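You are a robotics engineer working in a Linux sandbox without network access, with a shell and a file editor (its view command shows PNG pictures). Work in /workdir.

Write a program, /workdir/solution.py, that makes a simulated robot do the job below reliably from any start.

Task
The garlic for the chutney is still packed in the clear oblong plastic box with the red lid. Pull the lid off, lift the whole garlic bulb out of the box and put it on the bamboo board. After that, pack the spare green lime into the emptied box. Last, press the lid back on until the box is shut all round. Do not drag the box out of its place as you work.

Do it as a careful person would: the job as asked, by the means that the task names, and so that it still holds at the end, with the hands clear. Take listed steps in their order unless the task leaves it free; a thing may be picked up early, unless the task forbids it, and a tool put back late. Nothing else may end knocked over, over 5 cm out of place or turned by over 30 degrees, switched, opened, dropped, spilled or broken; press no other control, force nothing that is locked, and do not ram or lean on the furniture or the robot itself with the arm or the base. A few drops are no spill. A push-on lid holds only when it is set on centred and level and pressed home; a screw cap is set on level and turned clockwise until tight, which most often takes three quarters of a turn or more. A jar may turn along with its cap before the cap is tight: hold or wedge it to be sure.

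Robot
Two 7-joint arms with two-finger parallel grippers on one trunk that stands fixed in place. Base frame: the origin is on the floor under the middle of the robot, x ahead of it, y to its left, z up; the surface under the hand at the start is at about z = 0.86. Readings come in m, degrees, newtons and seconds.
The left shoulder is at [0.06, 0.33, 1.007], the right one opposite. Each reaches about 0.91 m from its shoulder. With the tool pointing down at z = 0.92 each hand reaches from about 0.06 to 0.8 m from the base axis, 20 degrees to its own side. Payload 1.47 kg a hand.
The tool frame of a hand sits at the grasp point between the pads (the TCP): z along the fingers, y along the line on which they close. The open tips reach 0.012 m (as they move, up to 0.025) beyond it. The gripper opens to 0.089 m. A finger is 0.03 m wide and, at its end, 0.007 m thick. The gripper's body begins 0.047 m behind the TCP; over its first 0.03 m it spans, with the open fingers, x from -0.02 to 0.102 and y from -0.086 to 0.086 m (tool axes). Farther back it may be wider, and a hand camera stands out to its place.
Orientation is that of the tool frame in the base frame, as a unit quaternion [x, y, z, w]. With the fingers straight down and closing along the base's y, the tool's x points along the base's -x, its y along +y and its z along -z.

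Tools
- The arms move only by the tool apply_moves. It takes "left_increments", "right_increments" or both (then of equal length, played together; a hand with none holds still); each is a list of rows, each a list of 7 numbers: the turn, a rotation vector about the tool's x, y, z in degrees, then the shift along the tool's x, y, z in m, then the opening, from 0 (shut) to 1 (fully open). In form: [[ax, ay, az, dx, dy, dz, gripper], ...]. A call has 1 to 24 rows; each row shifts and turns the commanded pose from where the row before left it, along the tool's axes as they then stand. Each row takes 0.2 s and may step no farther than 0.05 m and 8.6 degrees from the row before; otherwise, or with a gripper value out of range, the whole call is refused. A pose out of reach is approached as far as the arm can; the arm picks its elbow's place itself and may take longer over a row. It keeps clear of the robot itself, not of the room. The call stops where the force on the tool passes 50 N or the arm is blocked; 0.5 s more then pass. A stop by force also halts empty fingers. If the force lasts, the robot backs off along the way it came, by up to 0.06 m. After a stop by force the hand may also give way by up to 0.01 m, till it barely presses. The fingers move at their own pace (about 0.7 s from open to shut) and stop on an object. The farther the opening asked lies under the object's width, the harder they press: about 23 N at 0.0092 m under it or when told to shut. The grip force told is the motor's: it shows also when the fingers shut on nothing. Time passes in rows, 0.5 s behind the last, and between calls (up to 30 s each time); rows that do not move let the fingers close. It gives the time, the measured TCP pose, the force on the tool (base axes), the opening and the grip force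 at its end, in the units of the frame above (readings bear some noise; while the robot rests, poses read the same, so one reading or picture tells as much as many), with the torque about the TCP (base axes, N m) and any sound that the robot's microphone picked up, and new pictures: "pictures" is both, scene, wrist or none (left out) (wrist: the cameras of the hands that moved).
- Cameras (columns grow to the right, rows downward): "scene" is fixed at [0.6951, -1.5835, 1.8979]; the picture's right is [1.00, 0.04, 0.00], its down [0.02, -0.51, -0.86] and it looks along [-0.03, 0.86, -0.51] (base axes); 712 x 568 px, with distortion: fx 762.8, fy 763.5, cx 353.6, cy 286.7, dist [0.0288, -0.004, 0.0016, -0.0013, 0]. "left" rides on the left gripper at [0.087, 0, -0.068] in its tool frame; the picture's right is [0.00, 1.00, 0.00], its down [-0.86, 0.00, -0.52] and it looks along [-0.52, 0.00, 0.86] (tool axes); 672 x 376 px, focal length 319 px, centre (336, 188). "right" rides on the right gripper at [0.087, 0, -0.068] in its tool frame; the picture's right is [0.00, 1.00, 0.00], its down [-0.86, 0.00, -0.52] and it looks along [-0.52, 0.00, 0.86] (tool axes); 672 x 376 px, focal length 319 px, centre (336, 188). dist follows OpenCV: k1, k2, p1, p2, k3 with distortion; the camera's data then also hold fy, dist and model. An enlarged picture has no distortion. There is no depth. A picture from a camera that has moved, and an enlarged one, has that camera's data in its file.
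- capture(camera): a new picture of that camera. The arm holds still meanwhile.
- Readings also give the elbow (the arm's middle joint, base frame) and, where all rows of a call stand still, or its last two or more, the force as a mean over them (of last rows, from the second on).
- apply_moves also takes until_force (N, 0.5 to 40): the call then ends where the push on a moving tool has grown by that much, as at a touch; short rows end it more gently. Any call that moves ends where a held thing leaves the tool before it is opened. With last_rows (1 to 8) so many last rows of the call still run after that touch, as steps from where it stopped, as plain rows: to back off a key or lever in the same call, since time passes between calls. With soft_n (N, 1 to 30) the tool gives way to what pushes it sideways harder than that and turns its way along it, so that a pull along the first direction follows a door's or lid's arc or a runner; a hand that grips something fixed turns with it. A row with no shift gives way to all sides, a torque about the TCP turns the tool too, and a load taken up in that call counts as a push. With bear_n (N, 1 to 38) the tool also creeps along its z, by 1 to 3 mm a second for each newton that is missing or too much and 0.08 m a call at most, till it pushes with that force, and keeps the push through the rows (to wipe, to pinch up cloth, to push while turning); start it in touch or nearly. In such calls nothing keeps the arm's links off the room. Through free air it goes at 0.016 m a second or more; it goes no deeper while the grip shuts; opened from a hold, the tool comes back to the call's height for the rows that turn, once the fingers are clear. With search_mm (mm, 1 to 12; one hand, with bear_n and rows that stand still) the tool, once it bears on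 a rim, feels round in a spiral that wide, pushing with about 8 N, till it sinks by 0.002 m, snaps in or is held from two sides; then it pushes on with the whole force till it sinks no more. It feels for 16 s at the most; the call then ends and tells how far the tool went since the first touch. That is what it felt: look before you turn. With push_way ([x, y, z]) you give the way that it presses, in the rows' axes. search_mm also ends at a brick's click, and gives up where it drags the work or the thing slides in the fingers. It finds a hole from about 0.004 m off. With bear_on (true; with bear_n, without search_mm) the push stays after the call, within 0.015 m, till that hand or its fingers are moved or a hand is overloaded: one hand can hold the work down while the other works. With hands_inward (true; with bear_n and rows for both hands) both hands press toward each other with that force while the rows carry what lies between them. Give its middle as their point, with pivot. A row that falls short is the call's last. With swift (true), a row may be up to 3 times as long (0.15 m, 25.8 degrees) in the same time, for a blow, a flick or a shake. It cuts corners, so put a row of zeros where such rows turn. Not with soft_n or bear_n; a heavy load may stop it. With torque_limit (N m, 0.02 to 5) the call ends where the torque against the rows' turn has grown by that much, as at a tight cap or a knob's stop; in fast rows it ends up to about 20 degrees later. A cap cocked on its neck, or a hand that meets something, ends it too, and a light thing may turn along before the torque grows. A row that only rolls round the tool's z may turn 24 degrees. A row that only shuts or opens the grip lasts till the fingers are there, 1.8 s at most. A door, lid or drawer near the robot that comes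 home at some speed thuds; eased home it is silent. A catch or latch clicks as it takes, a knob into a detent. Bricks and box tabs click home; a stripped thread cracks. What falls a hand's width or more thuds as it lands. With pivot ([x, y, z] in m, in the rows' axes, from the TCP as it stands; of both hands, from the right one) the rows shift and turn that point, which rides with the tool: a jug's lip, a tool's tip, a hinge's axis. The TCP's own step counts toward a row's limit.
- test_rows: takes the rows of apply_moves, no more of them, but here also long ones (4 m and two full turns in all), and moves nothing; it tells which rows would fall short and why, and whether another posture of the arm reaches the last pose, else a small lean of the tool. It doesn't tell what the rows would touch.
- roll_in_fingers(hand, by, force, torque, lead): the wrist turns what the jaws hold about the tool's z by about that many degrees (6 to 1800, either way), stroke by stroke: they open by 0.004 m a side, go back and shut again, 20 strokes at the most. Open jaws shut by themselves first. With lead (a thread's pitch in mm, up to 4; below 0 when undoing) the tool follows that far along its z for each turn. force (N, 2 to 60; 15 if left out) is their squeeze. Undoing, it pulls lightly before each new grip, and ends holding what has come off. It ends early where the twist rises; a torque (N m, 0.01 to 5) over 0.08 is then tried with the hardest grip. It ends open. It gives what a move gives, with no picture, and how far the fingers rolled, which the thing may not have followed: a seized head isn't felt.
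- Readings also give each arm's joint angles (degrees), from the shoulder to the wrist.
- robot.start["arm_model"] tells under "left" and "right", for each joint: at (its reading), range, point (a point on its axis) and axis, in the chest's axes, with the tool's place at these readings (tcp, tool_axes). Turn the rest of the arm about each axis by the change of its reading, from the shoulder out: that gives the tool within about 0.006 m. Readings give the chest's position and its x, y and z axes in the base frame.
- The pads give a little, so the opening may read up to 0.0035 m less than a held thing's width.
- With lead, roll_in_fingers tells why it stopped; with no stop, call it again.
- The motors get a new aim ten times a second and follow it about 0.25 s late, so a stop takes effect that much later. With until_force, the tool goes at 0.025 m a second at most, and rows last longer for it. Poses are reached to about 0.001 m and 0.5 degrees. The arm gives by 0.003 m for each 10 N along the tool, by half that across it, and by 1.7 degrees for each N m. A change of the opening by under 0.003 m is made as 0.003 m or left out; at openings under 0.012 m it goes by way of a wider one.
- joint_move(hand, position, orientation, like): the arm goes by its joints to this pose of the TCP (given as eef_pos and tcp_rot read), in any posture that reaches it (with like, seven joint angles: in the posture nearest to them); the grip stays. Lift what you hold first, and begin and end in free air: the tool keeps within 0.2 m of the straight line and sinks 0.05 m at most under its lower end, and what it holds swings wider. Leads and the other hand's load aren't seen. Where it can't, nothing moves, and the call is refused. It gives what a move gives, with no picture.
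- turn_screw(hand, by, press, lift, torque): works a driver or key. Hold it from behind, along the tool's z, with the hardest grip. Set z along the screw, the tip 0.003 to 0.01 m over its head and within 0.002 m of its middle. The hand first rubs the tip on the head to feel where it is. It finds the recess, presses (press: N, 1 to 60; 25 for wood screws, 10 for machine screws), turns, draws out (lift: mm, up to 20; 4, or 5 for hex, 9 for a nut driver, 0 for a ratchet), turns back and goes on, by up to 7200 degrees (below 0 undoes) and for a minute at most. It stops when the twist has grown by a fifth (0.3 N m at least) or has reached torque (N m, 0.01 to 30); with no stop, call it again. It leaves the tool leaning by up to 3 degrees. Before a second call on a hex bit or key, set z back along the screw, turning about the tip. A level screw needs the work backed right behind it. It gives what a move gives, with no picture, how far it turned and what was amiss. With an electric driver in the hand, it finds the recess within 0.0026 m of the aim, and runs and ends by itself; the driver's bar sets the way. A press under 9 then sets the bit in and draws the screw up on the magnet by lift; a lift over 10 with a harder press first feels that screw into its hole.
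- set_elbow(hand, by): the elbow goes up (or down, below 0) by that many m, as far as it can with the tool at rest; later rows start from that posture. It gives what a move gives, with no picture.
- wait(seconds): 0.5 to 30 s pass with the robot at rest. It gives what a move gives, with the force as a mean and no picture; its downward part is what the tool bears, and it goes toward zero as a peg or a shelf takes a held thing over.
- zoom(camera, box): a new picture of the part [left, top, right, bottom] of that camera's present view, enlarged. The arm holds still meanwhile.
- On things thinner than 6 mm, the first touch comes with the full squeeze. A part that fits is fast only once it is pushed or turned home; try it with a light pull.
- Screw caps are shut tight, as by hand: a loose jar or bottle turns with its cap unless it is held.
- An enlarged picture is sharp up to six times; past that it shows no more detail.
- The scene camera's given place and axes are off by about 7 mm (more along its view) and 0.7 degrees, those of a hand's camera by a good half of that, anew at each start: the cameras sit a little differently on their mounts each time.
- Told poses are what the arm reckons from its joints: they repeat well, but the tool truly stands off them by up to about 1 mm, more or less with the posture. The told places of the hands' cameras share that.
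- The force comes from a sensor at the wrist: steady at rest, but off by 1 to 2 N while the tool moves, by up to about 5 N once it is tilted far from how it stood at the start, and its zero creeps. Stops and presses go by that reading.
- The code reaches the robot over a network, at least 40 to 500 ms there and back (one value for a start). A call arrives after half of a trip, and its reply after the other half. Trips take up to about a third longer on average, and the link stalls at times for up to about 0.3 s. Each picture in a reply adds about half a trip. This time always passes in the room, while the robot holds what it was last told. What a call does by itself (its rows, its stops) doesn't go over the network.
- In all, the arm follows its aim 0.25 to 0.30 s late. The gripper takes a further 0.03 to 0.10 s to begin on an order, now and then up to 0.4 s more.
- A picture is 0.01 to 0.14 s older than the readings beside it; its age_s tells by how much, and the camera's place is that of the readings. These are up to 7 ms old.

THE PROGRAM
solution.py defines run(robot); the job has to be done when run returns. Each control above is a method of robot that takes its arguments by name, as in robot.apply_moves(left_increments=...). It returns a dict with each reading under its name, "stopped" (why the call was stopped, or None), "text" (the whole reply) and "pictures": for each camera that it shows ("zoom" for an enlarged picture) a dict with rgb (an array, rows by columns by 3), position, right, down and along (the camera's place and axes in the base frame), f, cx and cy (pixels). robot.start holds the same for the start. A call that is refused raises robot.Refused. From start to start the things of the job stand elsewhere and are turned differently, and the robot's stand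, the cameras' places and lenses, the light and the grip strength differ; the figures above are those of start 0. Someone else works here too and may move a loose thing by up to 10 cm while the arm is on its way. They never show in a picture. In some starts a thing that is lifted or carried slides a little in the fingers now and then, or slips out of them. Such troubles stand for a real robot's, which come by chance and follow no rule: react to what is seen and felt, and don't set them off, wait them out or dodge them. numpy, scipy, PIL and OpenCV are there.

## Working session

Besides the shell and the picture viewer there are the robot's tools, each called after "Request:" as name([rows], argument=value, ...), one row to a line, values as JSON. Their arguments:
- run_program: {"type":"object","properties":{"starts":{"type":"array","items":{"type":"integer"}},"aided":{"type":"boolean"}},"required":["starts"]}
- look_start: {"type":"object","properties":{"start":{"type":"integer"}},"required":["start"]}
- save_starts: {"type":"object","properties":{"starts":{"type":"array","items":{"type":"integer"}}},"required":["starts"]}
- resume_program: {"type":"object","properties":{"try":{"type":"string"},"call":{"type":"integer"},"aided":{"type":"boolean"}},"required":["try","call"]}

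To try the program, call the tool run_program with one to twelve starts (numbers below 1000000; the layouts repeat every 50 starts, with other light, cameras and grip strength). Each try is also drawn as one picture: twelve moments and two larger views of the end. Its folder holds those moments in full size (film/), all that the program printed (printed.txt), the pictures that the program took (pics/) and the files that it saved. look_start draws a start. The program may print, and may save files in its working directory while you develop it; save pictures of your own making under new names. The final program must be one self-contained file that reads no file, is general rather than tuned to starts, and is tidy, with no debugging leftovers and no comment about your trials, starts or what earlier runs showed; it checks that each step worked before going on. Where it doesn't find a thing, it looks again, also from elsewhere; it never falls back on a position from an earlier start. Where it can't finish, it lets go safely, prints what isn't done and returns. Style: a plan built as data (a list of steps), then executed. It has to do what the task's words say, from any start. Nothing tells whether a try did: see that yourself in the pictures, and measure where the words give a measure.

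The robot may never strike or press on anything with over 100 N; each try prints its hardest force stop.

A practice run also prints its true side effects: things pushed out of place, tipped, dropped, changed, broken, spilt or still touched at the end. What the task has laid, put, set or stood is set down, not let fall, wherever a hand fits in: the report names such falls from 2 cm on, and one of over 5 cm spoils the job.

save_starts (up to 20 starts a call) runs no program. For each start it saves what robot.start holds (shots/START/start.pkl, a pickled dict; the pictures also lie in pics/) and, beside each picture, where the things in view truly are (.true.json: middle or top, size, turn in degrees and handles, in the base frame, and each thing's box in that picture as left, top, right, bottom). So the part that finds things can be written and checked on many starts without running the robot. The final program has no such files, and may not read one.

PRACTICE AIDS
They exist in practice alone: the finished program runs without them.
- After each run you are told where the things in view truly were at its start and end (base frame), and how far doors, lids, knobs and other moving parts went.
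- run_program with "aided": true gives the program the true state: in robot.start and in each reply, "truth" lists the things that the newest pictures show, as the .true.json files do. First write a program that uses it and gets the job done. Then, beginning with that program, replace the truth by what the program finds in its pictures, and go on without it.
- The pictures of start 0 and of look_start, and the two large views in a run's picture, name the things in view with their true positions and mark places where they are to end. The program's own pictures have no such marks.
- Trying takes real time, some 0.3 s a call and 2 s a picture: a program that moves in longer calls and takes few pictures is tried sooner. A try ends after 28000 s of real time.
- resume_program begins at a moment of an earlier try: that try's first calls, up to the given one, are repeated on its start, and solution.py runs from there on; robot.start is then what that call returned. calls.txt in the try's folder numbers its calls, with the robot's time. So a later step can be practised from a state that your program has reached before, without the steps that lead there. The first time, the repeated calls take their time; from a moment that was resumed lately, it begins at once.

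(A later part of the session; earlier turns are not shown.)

```bash
cd /workdir && ls && cat lib.py && cat p1.py
```

```text
e1.py
e2.py
e3.py
e4.py
e5.py
e6.py
e7.py
e8.py
e9.py
geo.py
kin.py
lib.py
m.png
m0.png
m1.png
m2.png
mont.py
p1.py
pics
runs
shots
solution.py
start0
t1.py
tab.py
import numpy as np, cv2
from scipy.spatial.transform import Rotation as Rot, Slerp
from PIL import Image

DOWN = np.array([[-1.,0,0],[0,1,0],[0,0,-1]])
def Rz(a): return Rot.from_euler('z',a,degrees=True).as_matrix()
def Ry(a): return Rot.from_euler('y',a,degrees=True).as_matrix()
def Rx(a): return Rot.from_euler('x',a,degrees=True).as_matrix()
def frame(z,y):
    z=np.array(z,float); z/=np.linalg.norm(z); y=np.array(y,float); y-=z*(y@z); y/=np.linalg.norm(y)
    return np.stack([np.cross(y,z),y,z],1)

class Bot:
    def __init__(s,robot):
        s.r=robot; s.last=robot.start
        s.g={h:(1.0 if robot.start[h+'_grip_force']<1 else 0.0) for h in('left','right')}
        for h in s.g:
            if robot.start[h+'_grip_force']<1: s.g[h]=min(1,robot.start[h+'_width']/0.0888)
        s.scene=robot.start['pictures'].get('scene') or robot.capture(camera='scene')['pictures']['scene']
    def pose(s,h):
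        return np.array(s.last[h+'_eef_pos']), Rot.from_quat(s.last[h+'_tcp_rot']).as_matrix()
    def rows(s,h,way,step=0.04,turn=8,n=None):
        p,R=s.pose(h); out=[]
        for q,Q,g in way:
            q=p if q is None else np.array(q,float); Q=R if Q is None else Q
            if g is not None: s.g[h]=g
            rv=Rot.from_matrix(R.T@Q).as_rotvec()
            k=n or max(1,int(np.ceil(np.linalg.norm(q-p)/step)),int(np.ceil(np.degrees(np.linalg.norm(rv))/turn)))
            dR=Rot.from_rotvec(rv/k).as_matrix(); d=(q-p)/k
            for i in range(k):
                out.append([*np.degrees(rv/k),*(R.T@d),s.g[h]]); R=R@dR
            p=q
        return [[float(x) for x in r] for r in out]
    def go(s,h,p=None,R=None,g=None,step=0.04,turn=8,hold=0,**kw):
        return s.path(h,[(p,R,g)],step,turn,hold,**kw)
    def path(s,h,way,step=0.04,turn=8,hold=0,**kw):
        rows=s.rows(h,way,step,turn)+[[0,0,0,0,0,0,s.g[h]]]*hold
        while rows:
            k=dict(kw)
            if len(rows)>24: k.pop('pictures',None)
            s.last=s.r.apply_moves(**{h+'_increments':rows[:24]},**k); rows=rows[24:]
            if s.last['stopped']: break
        s.show(h); return s.last
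    def show(s,h,tag=''):
        l=s.last; p,R=s.pose(h)
        print(f"{tag} t={l['time']} {h} p={p} z={R[:,2].round(3)} y={R[:,1].round(3)} F={l[h+'_ft_force']} M={l[h+'_moment']} w={l[h+'_width']} gf={l[h+'_grip_force']} stop={str(l['stopped'])[:70]}")
        ex=[x for x in l['text'].split('\n') if not x.startswith(('left_','right_','time','chest','left joints','right joints','stopped in','stops so'))]
        if ex: print('    ',ex)
def truth(r,name):
    for t in r['truth']:
        if t['name']==name and 'centre' in t: return t
def project(pic,P):
    d=np.array(P,float)-pic['position']
    z=d@pic['along']; return np.stack([pic['cx']+pic['f']*(d@pic['right'])/z,pic['cy']+pic['f']*(d@pic['down'])/z],-1)
def quat(R): return [float(x) for x in Rot.from_matrix(R).as_quat()]
def jm(b,h,p,R,like=None):
    kw={} if like is None else dict(like=[float(x) for x in like])
    b.last=b.r.joint_move(hand=h,position=[float(x) for x in p],orientation=quat(R),**kw); b.show(h,'jm'); print('   q',b.last[h+'_joint angles'],b.last[h+'_elbow'])
OUT=np.array([[1.,0,0],[0,-1,0],[0,0,-1]])
def tt(b,*names):
    for n in names:
        t=truth(b.last,n)
        if t: print('   T',n,t['centre'],t.get('yaw'),t.get('tilt'),t.get('foot_top_z'))
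def zoomat(b,P,w=70):
    s=b.scene; u,v=project(s,P); r=b.r.zoom(camera='scene',box=[float(u-w),float(v-w*.8),float(u+w),float(v+w*.8)])
    if 'truth' in r:
        b.last['truth']=r['truth']; tt(b,'food box','lid','garlic bulb','lime')
import pickle
LOG=[]
def lean(yaw,t):
    # tool x toward azimuth yaw, fingers leaning toward that azimuth by t
    return Rz(yaw)@Ry(-t)@OUT
def T(b,n):
    return b.tr.get(n)
def upd(b,tag):
    r=b.last
    for t in r.get('truth',[]):
        if 'centre' in t and t['name'] in('lid','food box','lime','garlic bulb','bamboo board'):
            o=b.tr.get(t['name'])
            if o and np.linalg.norm(np.array(o['centre'])-t['centre'])>0.002: print('   MOVED',tag,t['name'],o['centre'],'->',t['centre'],t.get('yaw'),t.get('tilt'))
            b.tr[t['name']]=t
    for k,p in r.get('pictures',{}).items():
        LOG.append(dict(tag=tag,cam=k,pic={**p,'rgb':cv2.imencode('.png',p['rgb'])[1]},truth=dict(b.tr),poses={h:b.pose(h) for h in('left','right')},w={h:r[h+'_width'] for h in('left','right')}))
def look(b,h,p,R,tag,g=None):
    b.go(h,p,R,g,pictures='wrist'); upd(b,tag)
def C(b,n): return np.array(b.tr[n]['centre'])
def run(robot):
    try: main(robot)
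    finally: pickle.dump(LOG,open('log.pkl','wb'))
def main(robot):
    b=Bot(robot); b.tr={}; upd(b,'start')
    def at(x,y,z,n='food box'):
        c=C(b,n); c[2]=0; return c+Rz(b.tr[n]['yaw'])@[x,y,z]
    def Y(n='food box'): return b.tr[n]['yaw']
    def views(h):
        for yaw,z in((0,1.16),(90,1.04),(0,1.10),(-90,1.04)):
            R=lean(yaw,0); look(b,h,at(0,0,z)+R[:,0]*(0.025 if yaw==0 else 0.0),R,f'cal{yaw}')
    def lpark(): return [at(0.05,0,0)[0],0.29,1.15]
    jm(b,'left',lpark(),OUT,[5,0,0,90,0,90,5])
    jm(b,'right',at(0,-0.1,1.16),OUT,[30,10,0,90,0,80,30])
    views('right')
    b.go('right',at(0,-0.26,1.12),OUT,g=0.4)
    look(b,'left',lpark(),OUT,'lime')
    views('left')
    look(b,'left',at(-0.02,0,1.1),lean(0,45),'board')
    H=lean(Y(),68)
    jm(b,'left',at(-0.14,0,1.0),H,[55,15,10,140,-105,70,155])
    look(b,'left',at(-0.125,0,0.90),lean(Y(),68),'prehold')
    H=lean(Y(),68)
    b.go('left',at(-0.115,0,0.888),H)
    b.go('left',at(-0.058,0,0.8855),H,step=0.01,until_force=4)
    b.go('left',g=0,hold=3)
    R=lean(Y(),0)
    b.go('right',at(-0.035,-0.044,1.0),R)
    look(b,'right',at(-0.035,-0.044,0.965),R,'prepinch')
    b.go('right',at(-0.035,-0.044,0.94),R,step=0.002,until_force=2)
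    b.go('right',g=0,hold=3,pictures='wrist'); upd(b,'pinched')
    p=b.pose('right')[0]
    b.go('right',p+[0,0,0.016],step=0.002)
    b.go('right',p+[0,0,0.02],step=0.01)
    look(b,'right',at(-0.06,-0.19,p[2]+0.02),R,'lidcarry')
    b.go('right',at(-0.06,-0.19,0.915),R,step=0.02)
    b.go('right',at(-0.06,-0.19,0.89),R,step=0.002,until_force=2)
    b.go('right',g=0.4,hold=2)
    look(b,'right',at(-0.0,-0.17,1.10),R,'liddown')
    b.go('right',at(0,-0.3,1.12),OUT)
    b.go('left',g=1,hold=3)
    b.go('left',at(-0.115,0,0.89),H,step=0.02)
    b.go('left',at(-0.14,0,1.02),H)
    jm(b,'left',at(0.025,0,1.1),OUT,[45,10,0,90,0,80,40])
    look(b,'left',at(0.025,0,1.1),OUT,'open')
    G=lean(Y()+90,0)
    g=C(b,'garlic bulb')
    look(b,'left',[g[0],g[1],0.98],G,'pregarlic',g=0.9)
    g=C(b,'garlic bulb')
    b.go('left',[g[0],g[1],0.96],G)
    b.go('left',[g[0],g[1],0.889],G,step=0.005,until_force=4)
    b.go('left',g=0,hold=3)
    look(b,'left',[g[0],g[1],0.975],G,'garlicup')
    spot=C(b,'bamboo board')+[-0.088,0.175,0]
    az=np.degrees(np.arctan2(spot[1]-0.33,spot[0]-0.06))
    P=lean(az,25)
    look(b,'left',[spot[0],spot[1],0.96],P,'garlicover')
    b.go('left',[spot[0],spot[1],0.92],P)
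    b.go('left',[spot[0],spot[1],0.89],P,step=0.002,until_force=2)
    b.go('left',g=0.9,hold=3)
    look(b,'left',b.pose('left')[0]-P[:,2]*0.1,P,'garlicdown')
    b.go('left',at(0.03,0.1,1.1),OUT)
    look(b,'left',lpark(),OUT,'lime')
    for k in range(2):
        l=C(b,'lime')
        L=lean(90,40) if l[1]>0.3 else lean(90,0)
        look(b,'left',l-L[:,2]*0.1,L,'prelime')
        if np.linalg.norm(C(b,'lime')-l)<0.003: break
    print('   q',b.last['left_joint angles'],b.last['left_elbow'])
    b.go('left',l-L[:,2]*0.05,L)
    b.go('left',l-L[:,2]*0.007,L,step=0.005,until_force=4)
    b.go('left',g=0,hold=3)
    look(b,'left',l-L[:,2]*0.1,L,'limeup')
    G=lean(Y()+90,0)
    look(b,'left',at(0,0,0.985),G,'limeover')
    b.go('left',at(0,0,0.94),G)
    b.go('left',at(0,0,0.88),G,step=0.003,until_force=2)
    b.go('left',g=0.8,hold=3)
    look(b,'left',at(0,0,1.04),G,'limedown')
    b.go('left',at(0,0.15,1.12),OUT); b.go('left',lpark(),OUT)
    look(b,'right',at(0.025,0,1.1),OUT,'open')
    look(b,'right',at(0.025,0,1.05,'lid'),OUT,'lidlying')
    R=lean(Y('lid'),0)
    look(b,'right',at(0,-0.044,0.925,'lid'),R,'prepinch2')
    b.go('right',at(0,-0.044,0.92,'lid'),R)
    b.go('right',at(0,-0.044,0.885,'lid'),R,step=0.002,until_force=2)
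    b.go('right',g=0,hold=3)
    b.go('right',b.pose('right')[0]+[0,0,0.075],step=0.02)
    R=lean(Y(),0)
    look(b,'right',at(0,-0.043,0.975),R,'lidover')
    b.go('right',at(0,-0.043,0.965),R)
    b.go('right',at(0,-0.043,0.951),R,step=0.002,until_force=4)
    b.go('right',g=0.4,hold=2)
    look(b,'right',at(0.025,0,1.1),OUT,'lidloose',g=0)
    b.go('right',at(0,0,0.96),R)
    b.go('right',at(0,0,0.935),R,step=0.002,until_force=20)
    look(b,'right',at(0.025,0,1.1),OUT,'shut',g=1)
```

```bash
cd /workdir && cat kin.py geo.py mont.py; ls runs; ls runs/008_start1 runs/008_start1/pics | head -80; nproc; free -g
```

```text
from scipy.optimize import least_squares
class Kin:
    def __init__(s,start,h):
        m=start['arm_model'][h]; s.at=np.array(m['at']); s.pt=np.array(m['point'])+start['chest position']; s.ax=np.array(m['axis'])
        s.tcp=np.array(m['tcp'])+start['chest position']; s.R=np.array(m['tool_axes']).T; s.lim=np.array(m['range'])
    def fk(s,q):
        Rs=Rot.from_rotvec(s.ax*np.radians(np.array(q)-s.at)[:,None]).as_matrix()
        R=np.eye(3); t=np.zeros(3); pts=[]; axs=[]
        for Ri,p,a in zip(Rs,s.pt,s.ax):
            pts.append(R@p+t); axs.append(R@a); t=t+R@(p-Ri@p); R=R@Ri
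        return R@s.tcp+t,R@s.R,np.array(pts),np.array(axs)
    def ik(s,p,R,q0,w=None):
        q0=np.array(q0,float); w=np.ones(7) if w is None else np.array(w)
        def f(q):
            a,B,_,_=s.fk(q)
            return np.r_[(a-p)*1000,Rot.from_matrix(R.T@B).as_rotvec()*300,(q-q0)*w*0.01]
        r=least_squares(f,np.clip(q0,s.lim[:,0]+4,s.lim[:,1]-4),bounds=(s.lim[:,0]+3,s.lim[:,1]-3))
        return r.x,np.linalg.norm(r.fun[:6])
import pickle,json,numpy as np,cv2
def load(s): return pickle.load(open(f'/workdir/shots/{s}/start.pkl','rb'))
def tr(s,name,cam='scene'):
    for t in json.load(open(f'/workdir/shots/{s}/pics/000_{cam}.true.json'))['things']:
        if t['name']==name and 'centre' in t: return t
def ray(p,u,v):
    K=np.array([[p['f'],0,p['cx']],[0,p.get('fy',p['f']),p['cy']],[0,0,1]])
    x,y=cv2.undistortPoints(np.array([[[u,v]]],float),K,np.array(p.get('dist',np.zeros(5)),float))[0,0]
    d=x*np.array(p['right'])+y*np.array(p['down'])+np.array(p['along']); return np.array(p['position']),d/np.linalg.norm(d)
def tri(rays):
    A=sum(np.eye(3)-np.outer(d,d) for o,d in rays); b=sum((np.eye(3)-np.outer(d,d))@o for o,d in rays)
    return np.linalg.solve(A,b)
def hit(p,u,v,z):
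    o,d=ray(p,u,v); return o+d*(z-o[2])/d[2]
import sys
from PIL import Image, ImageDraw
def mont(files,out,cols=2,scale=1.0):
    ims=[Image.open(f).convert('RGB') for f in files]
    ims=[i.resize((int(i.width*scale),int(i.height*scale)),Image.LANCZOS) for i in ims]
    w=max(i.width for i in ims); h=max(i.height for i in ims); rows=(len(ims)+cols-1)//cols
    W=Image.new('RGB',(w*cols,h*rows))
    for k,(i,f) in enumerate(zip(ims,files)):
        ImageDraw.Draw(i).text((3,3),'/'.join(f.split('/')[-3:]),fill=(255,255,0)); W.paste(i,((k%cols)*w,(k//cols)*h))
    W.save(out)
if __name__=='__main__':
    mont(sys.argv[3:],'/workdir/m.png',int(sys.argv[1]),float(sys.argv[2]))
003_start0
004_start2
005_start0
006_start0
007_start0
008_start1
008_start12
008_start19
008_start22
008_start3
008_start8
009_start1
010_start1
011_start1
012_start8
runs/008_start1:
calls.txt
film
film.png
log.pkl
pics
printed.txt
solution.py

runs/008_start1/pics:
000_left.json
000_left.png
000_right.json
000_right.png
000_scene.json
000_scene.png
004_right.json
004_right.png
005_right.json
005_right.png
006_right.json
006_right.png
008_right.json
008_right.png
011_left.json
011_left.png
012_left.json
012_left.png
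013_left.json
013_left.png
015_left.json
015_left.png
016_left.json
016_left.png
018_left.json
018_left.png
021_left.json
021_left.png
027_right.json
027_right.png
030_right.json
030_right.png
034_right.json
034_right.png
039_right.json
039_right.png
047_left.json
047_left.png
048_left.json
048_left.png
054_left.json
054_left.png
055_left.json
055_left.png
061_left.json
061_left.png
063_left.json
063_left.png
065_left.json
065_left.png
070_left.json
070_left.png
071_left.json
071_left.png
076_left.json
076_left.png
080_right.json
080_right.png
082_right.json
082_right.png
083_right.json
083_right.png
089_right.json
089_right.png
094_right.json
094_right.png
097_right.json
097_right.png
2
               total        used        free      shared  buff/cache   available
Mem:               3           0           3           0           0           3
Swap:              0           0           0
```

```bash
cd /workdir && cat > logm.py <<'E'
import pickle,sys,cv2,numpy as np
def load(run):
    L=pickle.load(open(f'/workdir/runs/{run}/log.pkl','rb'))
    for e in L: e['pic']['rgb']=cv2.imdecode(e['pic']['rgb'],1)
    return L
def sheet(ims,cols,scale=1,out='/workdir/m.png',labels=None):
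    ims=[cv2.resize(np.ascontiguousarray(i),None,fx=scale,fy=scale,interpolation=cv2.INTER_AREA if scale<1 else cv2.INTER_CUBIC) for i in ims]
    w=max(i.shape[1] for i in ims);h=max(i.shape[0] for i in ims);rows=(len(ims)+cols-1)//cols
    W=np.zeros((h*rows,w*cols,3),np.uint8)
    for k,i in enumerate(ims):
        if i.ndim==2: i=np.dstack([i]*3)
        i=i.copy()
        if labels: cv2.putText(i,str(labels[k]),(3,14),0,0.45,(255,255,0),1)
        W[k//cols*h:k//cols*h+i.shape[0],k%cols*w:k%cols*w+i.shape[1]]=i
    cv2.imwrite(out,W[...,::-1])
if __name__=='__main__':
    L=load(sys.argv[1]); L=[e for e in L if len(sys.argv)<3 or e['tag'] in sys.argv[2:]]
    sheet([e['pic']['rgb'] for e in L],5,0.55,labels=[e['tag']+' '+e['cam'] for e in L])
E
python logm.py 008_start1; python -c "
import pickle
L=pickle.load(open('runs/008_start1/log.pkl','rb'))
print(L[0]['pic'].keys(), L[4]['pic'].keys()); print(L[4]['truth'])"
```

```text
dict_keys(['position', 'right', 'down', 'along', 'f', 'cx', 'cy', 'fy', 'dist', 'model', 'age_s', 'rgb']) dict_keys(['position', 'right', 'down', 'along', 'f', 'cx', 'cy', 'age_s', 'rgb'])
{'food box': {'name': 'food box', 'centre': [0.58, 0.03, 0.89], 'size': [0.162, 0.09, 0.061], 'yaw': 0.0, 'tilt': 0, 'foot_top_z': [0.86, 0.921]}, 'garlic bulb': {'name': 'garlic bulb', 'centre': [0.579, 0.029, 0.89], 'size': [0.056, 0.056, 0.052], 'yaw': -90.0, 'tilt': 3, 'foot_top_z': [0.862, 0.918]}, 'bamboo board': {'name': 'bamboo board', 'centre': [0.863, -0.115, 0.869], 'size': [0.46, 0.31, 0.018], 'yaw': -94.0, 'tilt': 0, 'foot_top_z': [0.86, 0.878]}, 'lime': {'name': 'lime', 'centre': [0.494, 0.385, 0.884], 'corners': [[0.52, 0.38, 0.88], [0.49, 0.413, 0.886], [0.467, 0.389, 0.879], [0.498, 0.358, 0.881]], 'top_z': 0.907}, 'lid': {'name': 'lid', 'centre':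 [0.58, 0.03, 0.919], 'size': [0.17, 0.098, 0.017], 'yaw': 0.0, 'tilt': 0, 'foot_top_z': [0.911, 0.928]}}
```

View /workdir/m.png

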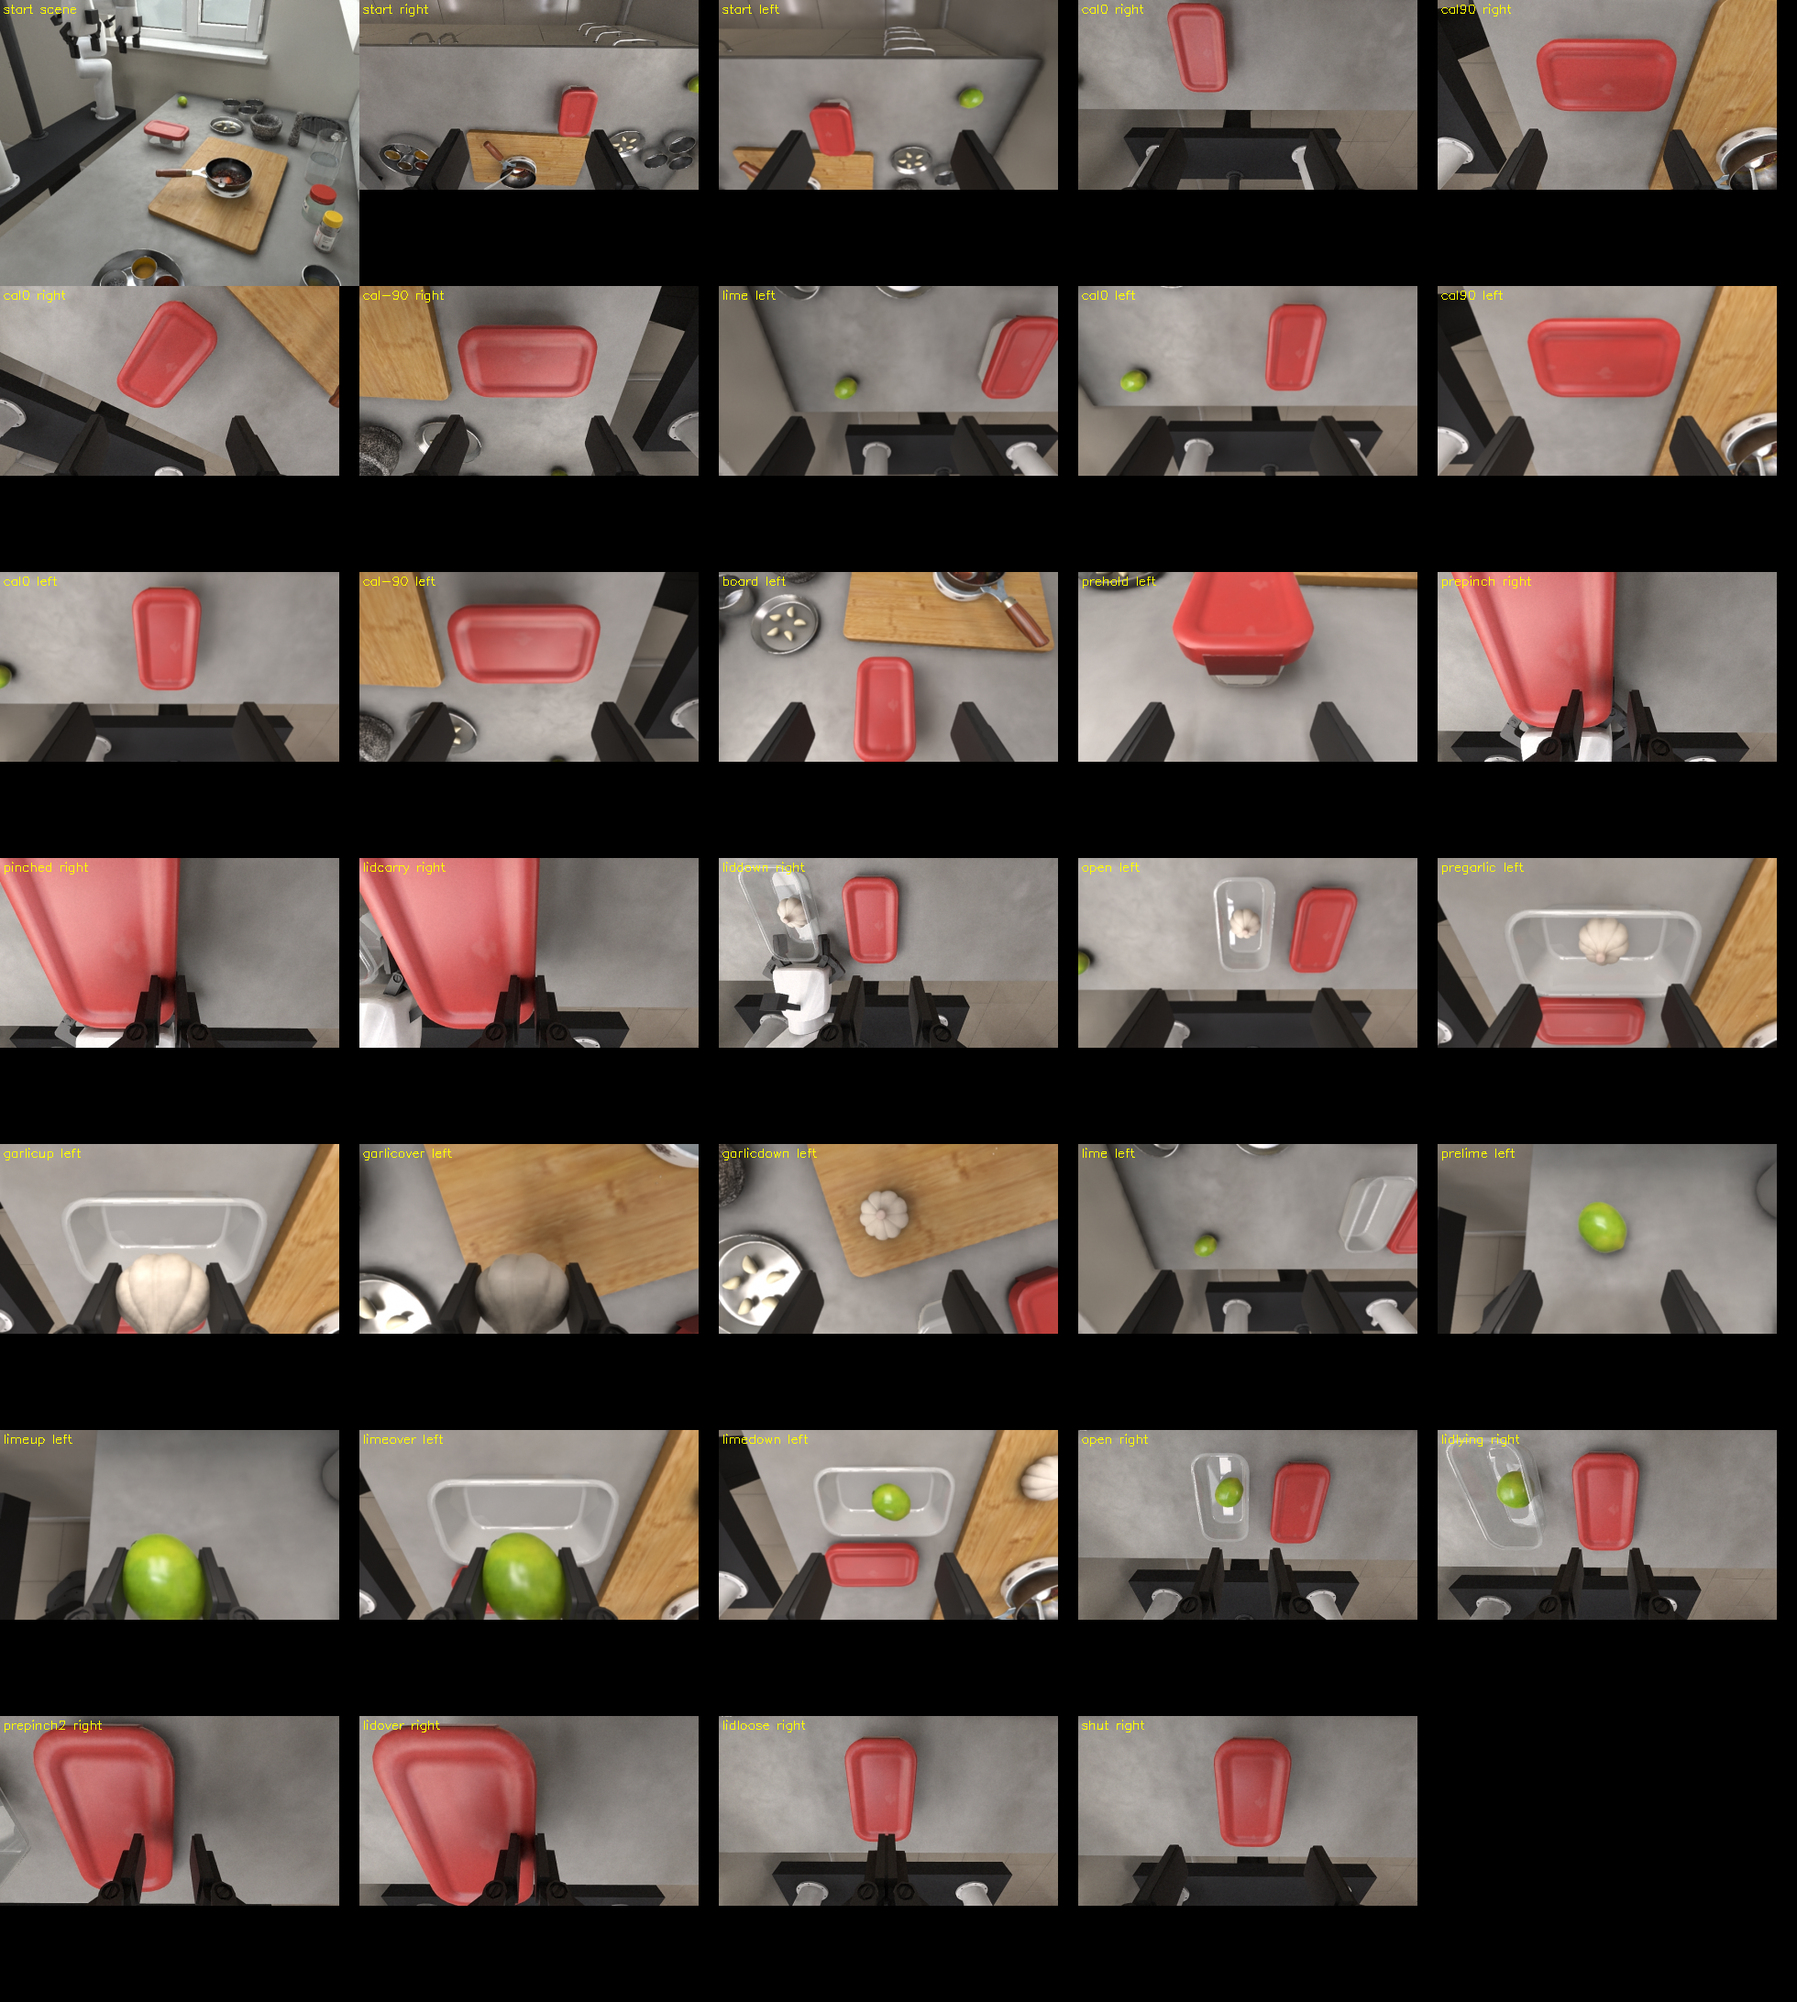

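```bash
cd /workdir && cat > v1.py <<'E'
from logm import *
ims=[];lab=[]
for run in ['008_start1','008_start3','008_start8','008_start19']:
    L=load(run)
    for tag in ['cal90','prehold','lidover']:
        e=[e for e in L if e['tag']==tag][0]
        a=e['pic']['rgb'].astype(np.float32)
        s=a[...,0]-2*a[...,1]+a[...,2]
        ims+= [e['pic']['rgb']]; lab+=[run+tag]
    ims+=[np.clip(s+40,0,255).astype(np.uint8)]; lab+=['']
sheet(ims,4,0.72,labels=lab)
E
python v1.py
```

```text
(no output)
```

View /workdir/m.png

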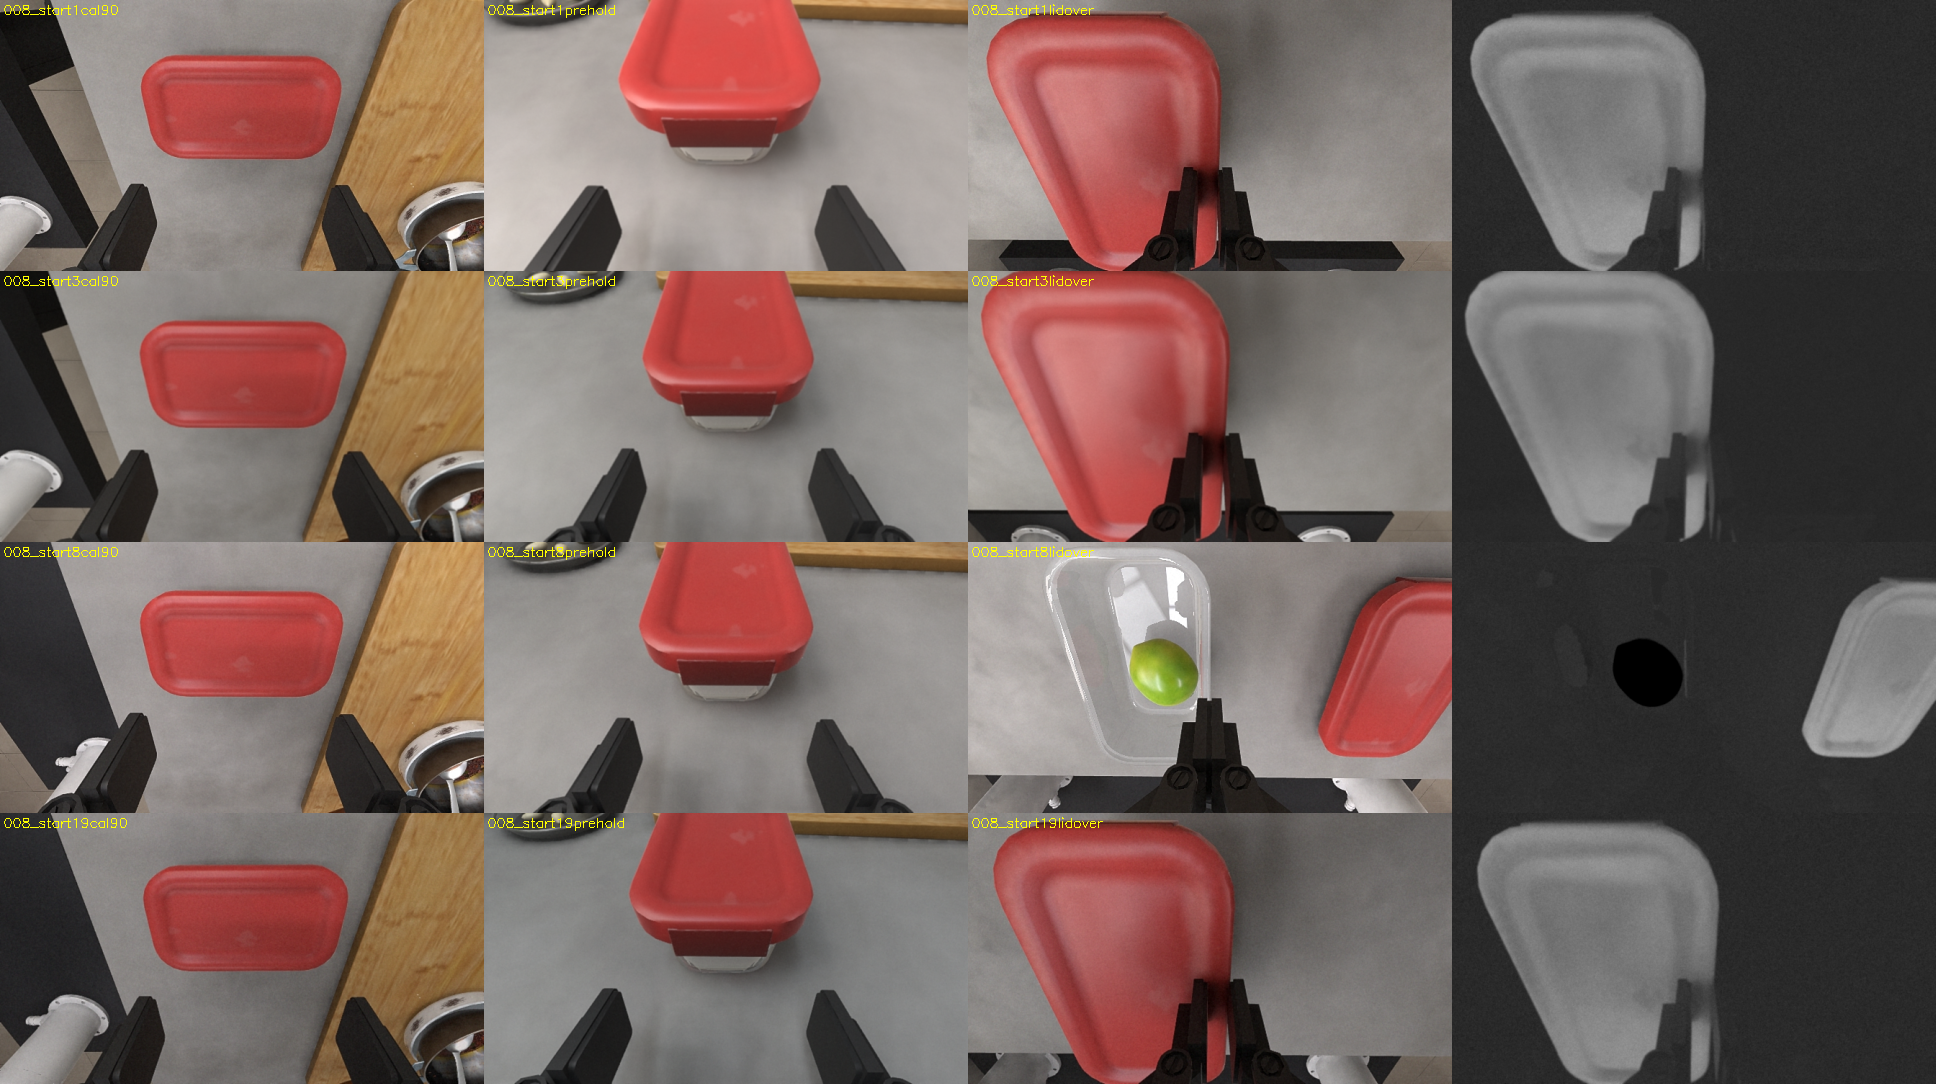

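```bash
cd /workdir && cat > vis0.py <<'E'
import numpy as np, cv2
from scipy.spatial.transform import Rotation as Rot
from scipy.optimize import least_squares
from scipy import ndimage as ndi
class View:
    def __init__(s,pic):
        s.rgb=pic['rgb'].astype(np.float32); s.pos=np.array(pic['position']); s.A=np.array([pic['right'],pic['down'],pic['along']])
        s.f=pic['f']; s.c=np.array([pic['cx'],pic['cy']])
    def project(s,P,m):
        q=((P-s.pos)@s.A.T-m[:3])@Rot.from_rotvec(m[3:]).as_matrix()
        return s.c+s.f*q[...,:2]/np.maximum(q[...,2:],0.01)
def outline(v,n=150):
    r,g,b=cv2.split(cv2.GaussianBlur(v.rgb,(0,0),0.8))
    red=r-2*g+b
    core=(red>0.3*r+15)
    lab,k=ndi.label(core); i=1+np.argmax(np.bincount(lab.ravel())[1:]); core=ndi.binary_fill_holes(lab==i)
    near=cv2.dilate(core.astype(np.uint8),np.ones((7,7),np.uint8))>0
    deep=cv2.erode(core.astype(np.uint8),np.ones((7,7),np.uint8))>0
    k=np.ones((7,7),np.uint8)
    f=red-0.5*(cv2.dilate(red,k)+cv2.erode(red,k))
    f[deep]=1; f[~near]=-1
    bright=np.maximum(r,g)
    ok=(cv2.erode(bright,k)>0.35*np.median(bright))&near&~deep
    pts=[]
    for ax,(a,b_) in enumerate(((f[:,:-1],f[:,1:]),(f[:-1],f[1:]))):
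        y,x=np.nonzero((a*b_<0)&ok[:a.shape[0],:a.shape[1]]&((ok[:,1:] if ax==0 else ok[1:])))
        p=np.stack([x,y],1).astype(float); p[:,ax]+=a[y,x]/(a[y,x]-b_[y,x]); pts.append(p)
    p=np.concatenate(pts)
    p=p[np.argsort(np.arctan2(*(p-p.mean(0)).T))]
    return p[::max(1,len(p)//n)]
def ring(a,b,r,z,n=6):
    t=np.linspace(0,np.pi/2,n); q=np.stack([a-r+r*np.cos(t),b-r+r*np.sin(t),np.full(n,z)],1)
    return np.concatenate([q,q[::-1]*[-1,1,1],q*[-1,-1,1],q[::-1]*[1,-1,1]])
def parts(sh):
    a,b,r,zs,ins,zt,zb,ta,tw,t0,t1=sh
    body=np.concatenate([ring(a,b,r,zb),ring(a,b,r,zs),ring(a-ins,b-ins,r-ins,zt)])
    tab=np.array([[x,y,z] for x in(ta-0.003,ta) for y in(-tw,tw) for z in(t0,t1)])
    return [body,tab,tab*[-1,1,1]]
def hulldist(q,p):
    h=q[cv2.convexHull(q.astype(np.float32),returnPoints=False)[:,0]]
    e=np.roll(h,-1,0)-h; n=np.stack([e[:,1],-e[:,0]],1)/np.linalg.norm(e,axis=1)[:,None]
    return (p@n.T-(n*h).sum(1)).max(1)
def resid(v,p,m,c,R,PS,off=0):
    return np.min([hulldist(v.project(c+P@R.T,m),p+off) for P in PS],0)
SH0=np.array([0.085,0.049,0.027,0.005,0.003,0.0085,-0.0085,0.0875,0.025,0.001,-0.015])
E
cat > v2.py <<'E'
from logm import *; from vis0 import *
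from scipy.sparse import lil_matrix
D=[]
for s in [1,3,8,12,19,22]:
    L=load(f'008_start{s}')
    for h in('left','right'):
        E=[e for e in L if e['cam']==h and e['tag'] in('start','cal0','cal90','cal-90','board','prehold','prepinch')]
        V=[]
        for e in E:
            v=View(e['pic']); 
            try: p=outline(v)
            except Exception as ex: continue
            t=e['truth']['lid']; c=np.array([*t['centre'][:2],0.9195])
            r=resid(v,p,np.zeros(6),c,np.eye(3),parts(SH0))
            if np.median(abs(r))<15: V.append((v,p,c,e['tag']))
        if len(V)>2: D.append((s,h,V))
def fun(x,split=False):
    sh=x[:11]; PS=parts(sh); out=[]
    for i,(s,h,V) in enumerate(D):
        m=x[13+6*i:19+6*i]
        o=[resid(v,p,m,c,np.eye(3),PS,x[11:13]*100) for v,p,c,_ in V]
        out+= [o] if split else o+[m/[.004,.004,.004,.007,.007,.007]]
    if split: return out
    return np.concatenate(out+[(sh-SH0)/0.002])
x=np.r_[SH0,0,0,np.zeros(6*len(D))]
r=least_squares(lambda y:fun(x+y*1e-3),np.zeros(len(x)),loss='soft_l1',f_scale=0.5,diff_step=None,max_nfev=15,x_scale=1)
x=x+r.x*1e-3
np.set_printoptions(precision=4,suppress=True,linewidth=200)
print(x[:11],x[11:13]*100)
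for i,((s,h,V),o) in enumerate(zip(D,fun(x,True))):
    m=x[13+6*i:19+6*i]
    print(s,h,(m[:3]*1000).round(1),np.degrees(m[3:]).round(2),[(V[k][3],round(float(np.median(abs(o[k]))),2),round(float(np.mean(o[k])),2)) for k in range(len(V))])
np.save('x.npy',x)
E
time python v2.py
```

```text
[ 0.084   0.0487  0.0282  0.0056  0.0048  0.0099 -0.0088  0.0885  0.0235 -0.0029 -0.0081] [ 0.3058 -0.7288]
1 left [ 2.1 -0.1 12. ] [-0.11  0.57 -0.04] [('start', 0.58, -0.26), ('cal0', 0.22, 0.05), ('cal90', 0.47, 0.21), ('cal0', 0.52, 0.12), ('cal-90', 0.55, 0.12), ('board', 0.4, -0.03), ('prehold', 1.29, -0.43)]
1 right [-1.4 -3.5 -7.2] [-0.24  0.35 -0.75] [('start', 0.65, -0.06), ('cal0', 0.76, -0.4), ('cal90', 1.48, 1.25), ('cal0', 1.48, 0.49), ('cal-90', 2.99, 2.29)]
3 left [-1.1  0.9 -9.1] [0.03 0.25 0.04] [('start', 0.51, -2.38), ('cal0', 0.29, -0.3), ('cal90', 0.4, 0.18), ('cal0', 2.21, -0.04), ('cal-90', 0.93, -0.8), ('board', 0.7, -0.32), ('prehold', 0.87, -0.03)]
3 right [-2.3  3.4  2. ] [0.38 0.2  0.93] [('start', 1.02, -1.01), ('cal0', 0.59, -0.07), ('cal90', 1.6, 0.4), ('cal0', 1.22, -0.3), ('cal-90', 2.95, -0.47)]
8 left [-0.3  1.7 -6.4] [ 0.07  0.3  -0.38] [('start', 0.18, -0.1), ('cal0', 0.26, -0.09), ('cal90', 0.36, 0.03), ('cal0', 0.22, -0.02), ('cal-90', 0.38, -0.86), ('board', 0.27, -0.13), ('prehold', 0.63, -0.51)]
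8 right [-5.3  5.8 -4. ] [0.22 0.7  0.13] [('start', 0.65, 0.29), ('cal0', 1.15, 0.37), ('cal90', 4.62, 0.05), ('cal0', 1.02, 0.59), ('cal-90', 3.63, 1.8)]
12 left [-1.5  1.   0.7] [-0.22  0.47  0.46] [('start', 0.5, -1.09), ('cal0', 0.16, -0.02), ('cal90', 1.93, 0.48), ('cal0', 0.4, 0.05), ('cal-90', 0.67, -1.79), ('board', 0.5, -0.71), ('prehold', 0.89, -0.19)]
12 right [ 5.8  7.4 -2.6] [ 0.33 -0.48  0.93] [('start', 1.05, -0.13), ('cal0', 0.36, 0.07), ('cal90', 1.2, 0.46), ('cal0', 1.05, 0.02), ('cal-90', 1.56, 0.82)]
19 left [2.1 3.7 1.7] [ 0.23  0.11 -0.3 ] [('start', 0.48, -0.26), ('cal0', 0.6, -0.18), ('cal90', 1.69, -0.33), ('cal0', 0.19, 0.09), ('cal-90', 1.05, -0.87), ('board', 0.32, -0.21), ('prehold', 0.77, -1.17)]
19 right [-8.   0.9 -2.1] [0.68 0.37 0.26] [('start', 1.04, 0.09), ('cal0', 0.29, 0.03), ('cal90', 2.04, 0.53), ('cal0', 0.55, -0.11), ('cal-90', 2.16, 1.15)]
22 left [ 2.5 -1.5 -1.5] [-0.31  0.29 -0.38] [('start', 0.45, -0.28), ('cal0', 0.46, -0.26), ('cal90', 0.41, -0.1), ('cal0', 0.14, -0.11), ('cal-90', 1.02, 0.03), ('board', 0.31, -0.16), ('prehold', 0.45, 0.1)]
22 right [ 1.   4.  -3.9] [0.38 0.13 0.53] [('start', 1.4, -1.03), ('cal0', 1.16, -0.24), ('cal90', 1.47, 0.5), ('cal0', 1.17, -0.17), ('cal-90', 3.93, -1.68)]
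real	0m30.026s
user	0m32.128s
sys	0m0.599s
```

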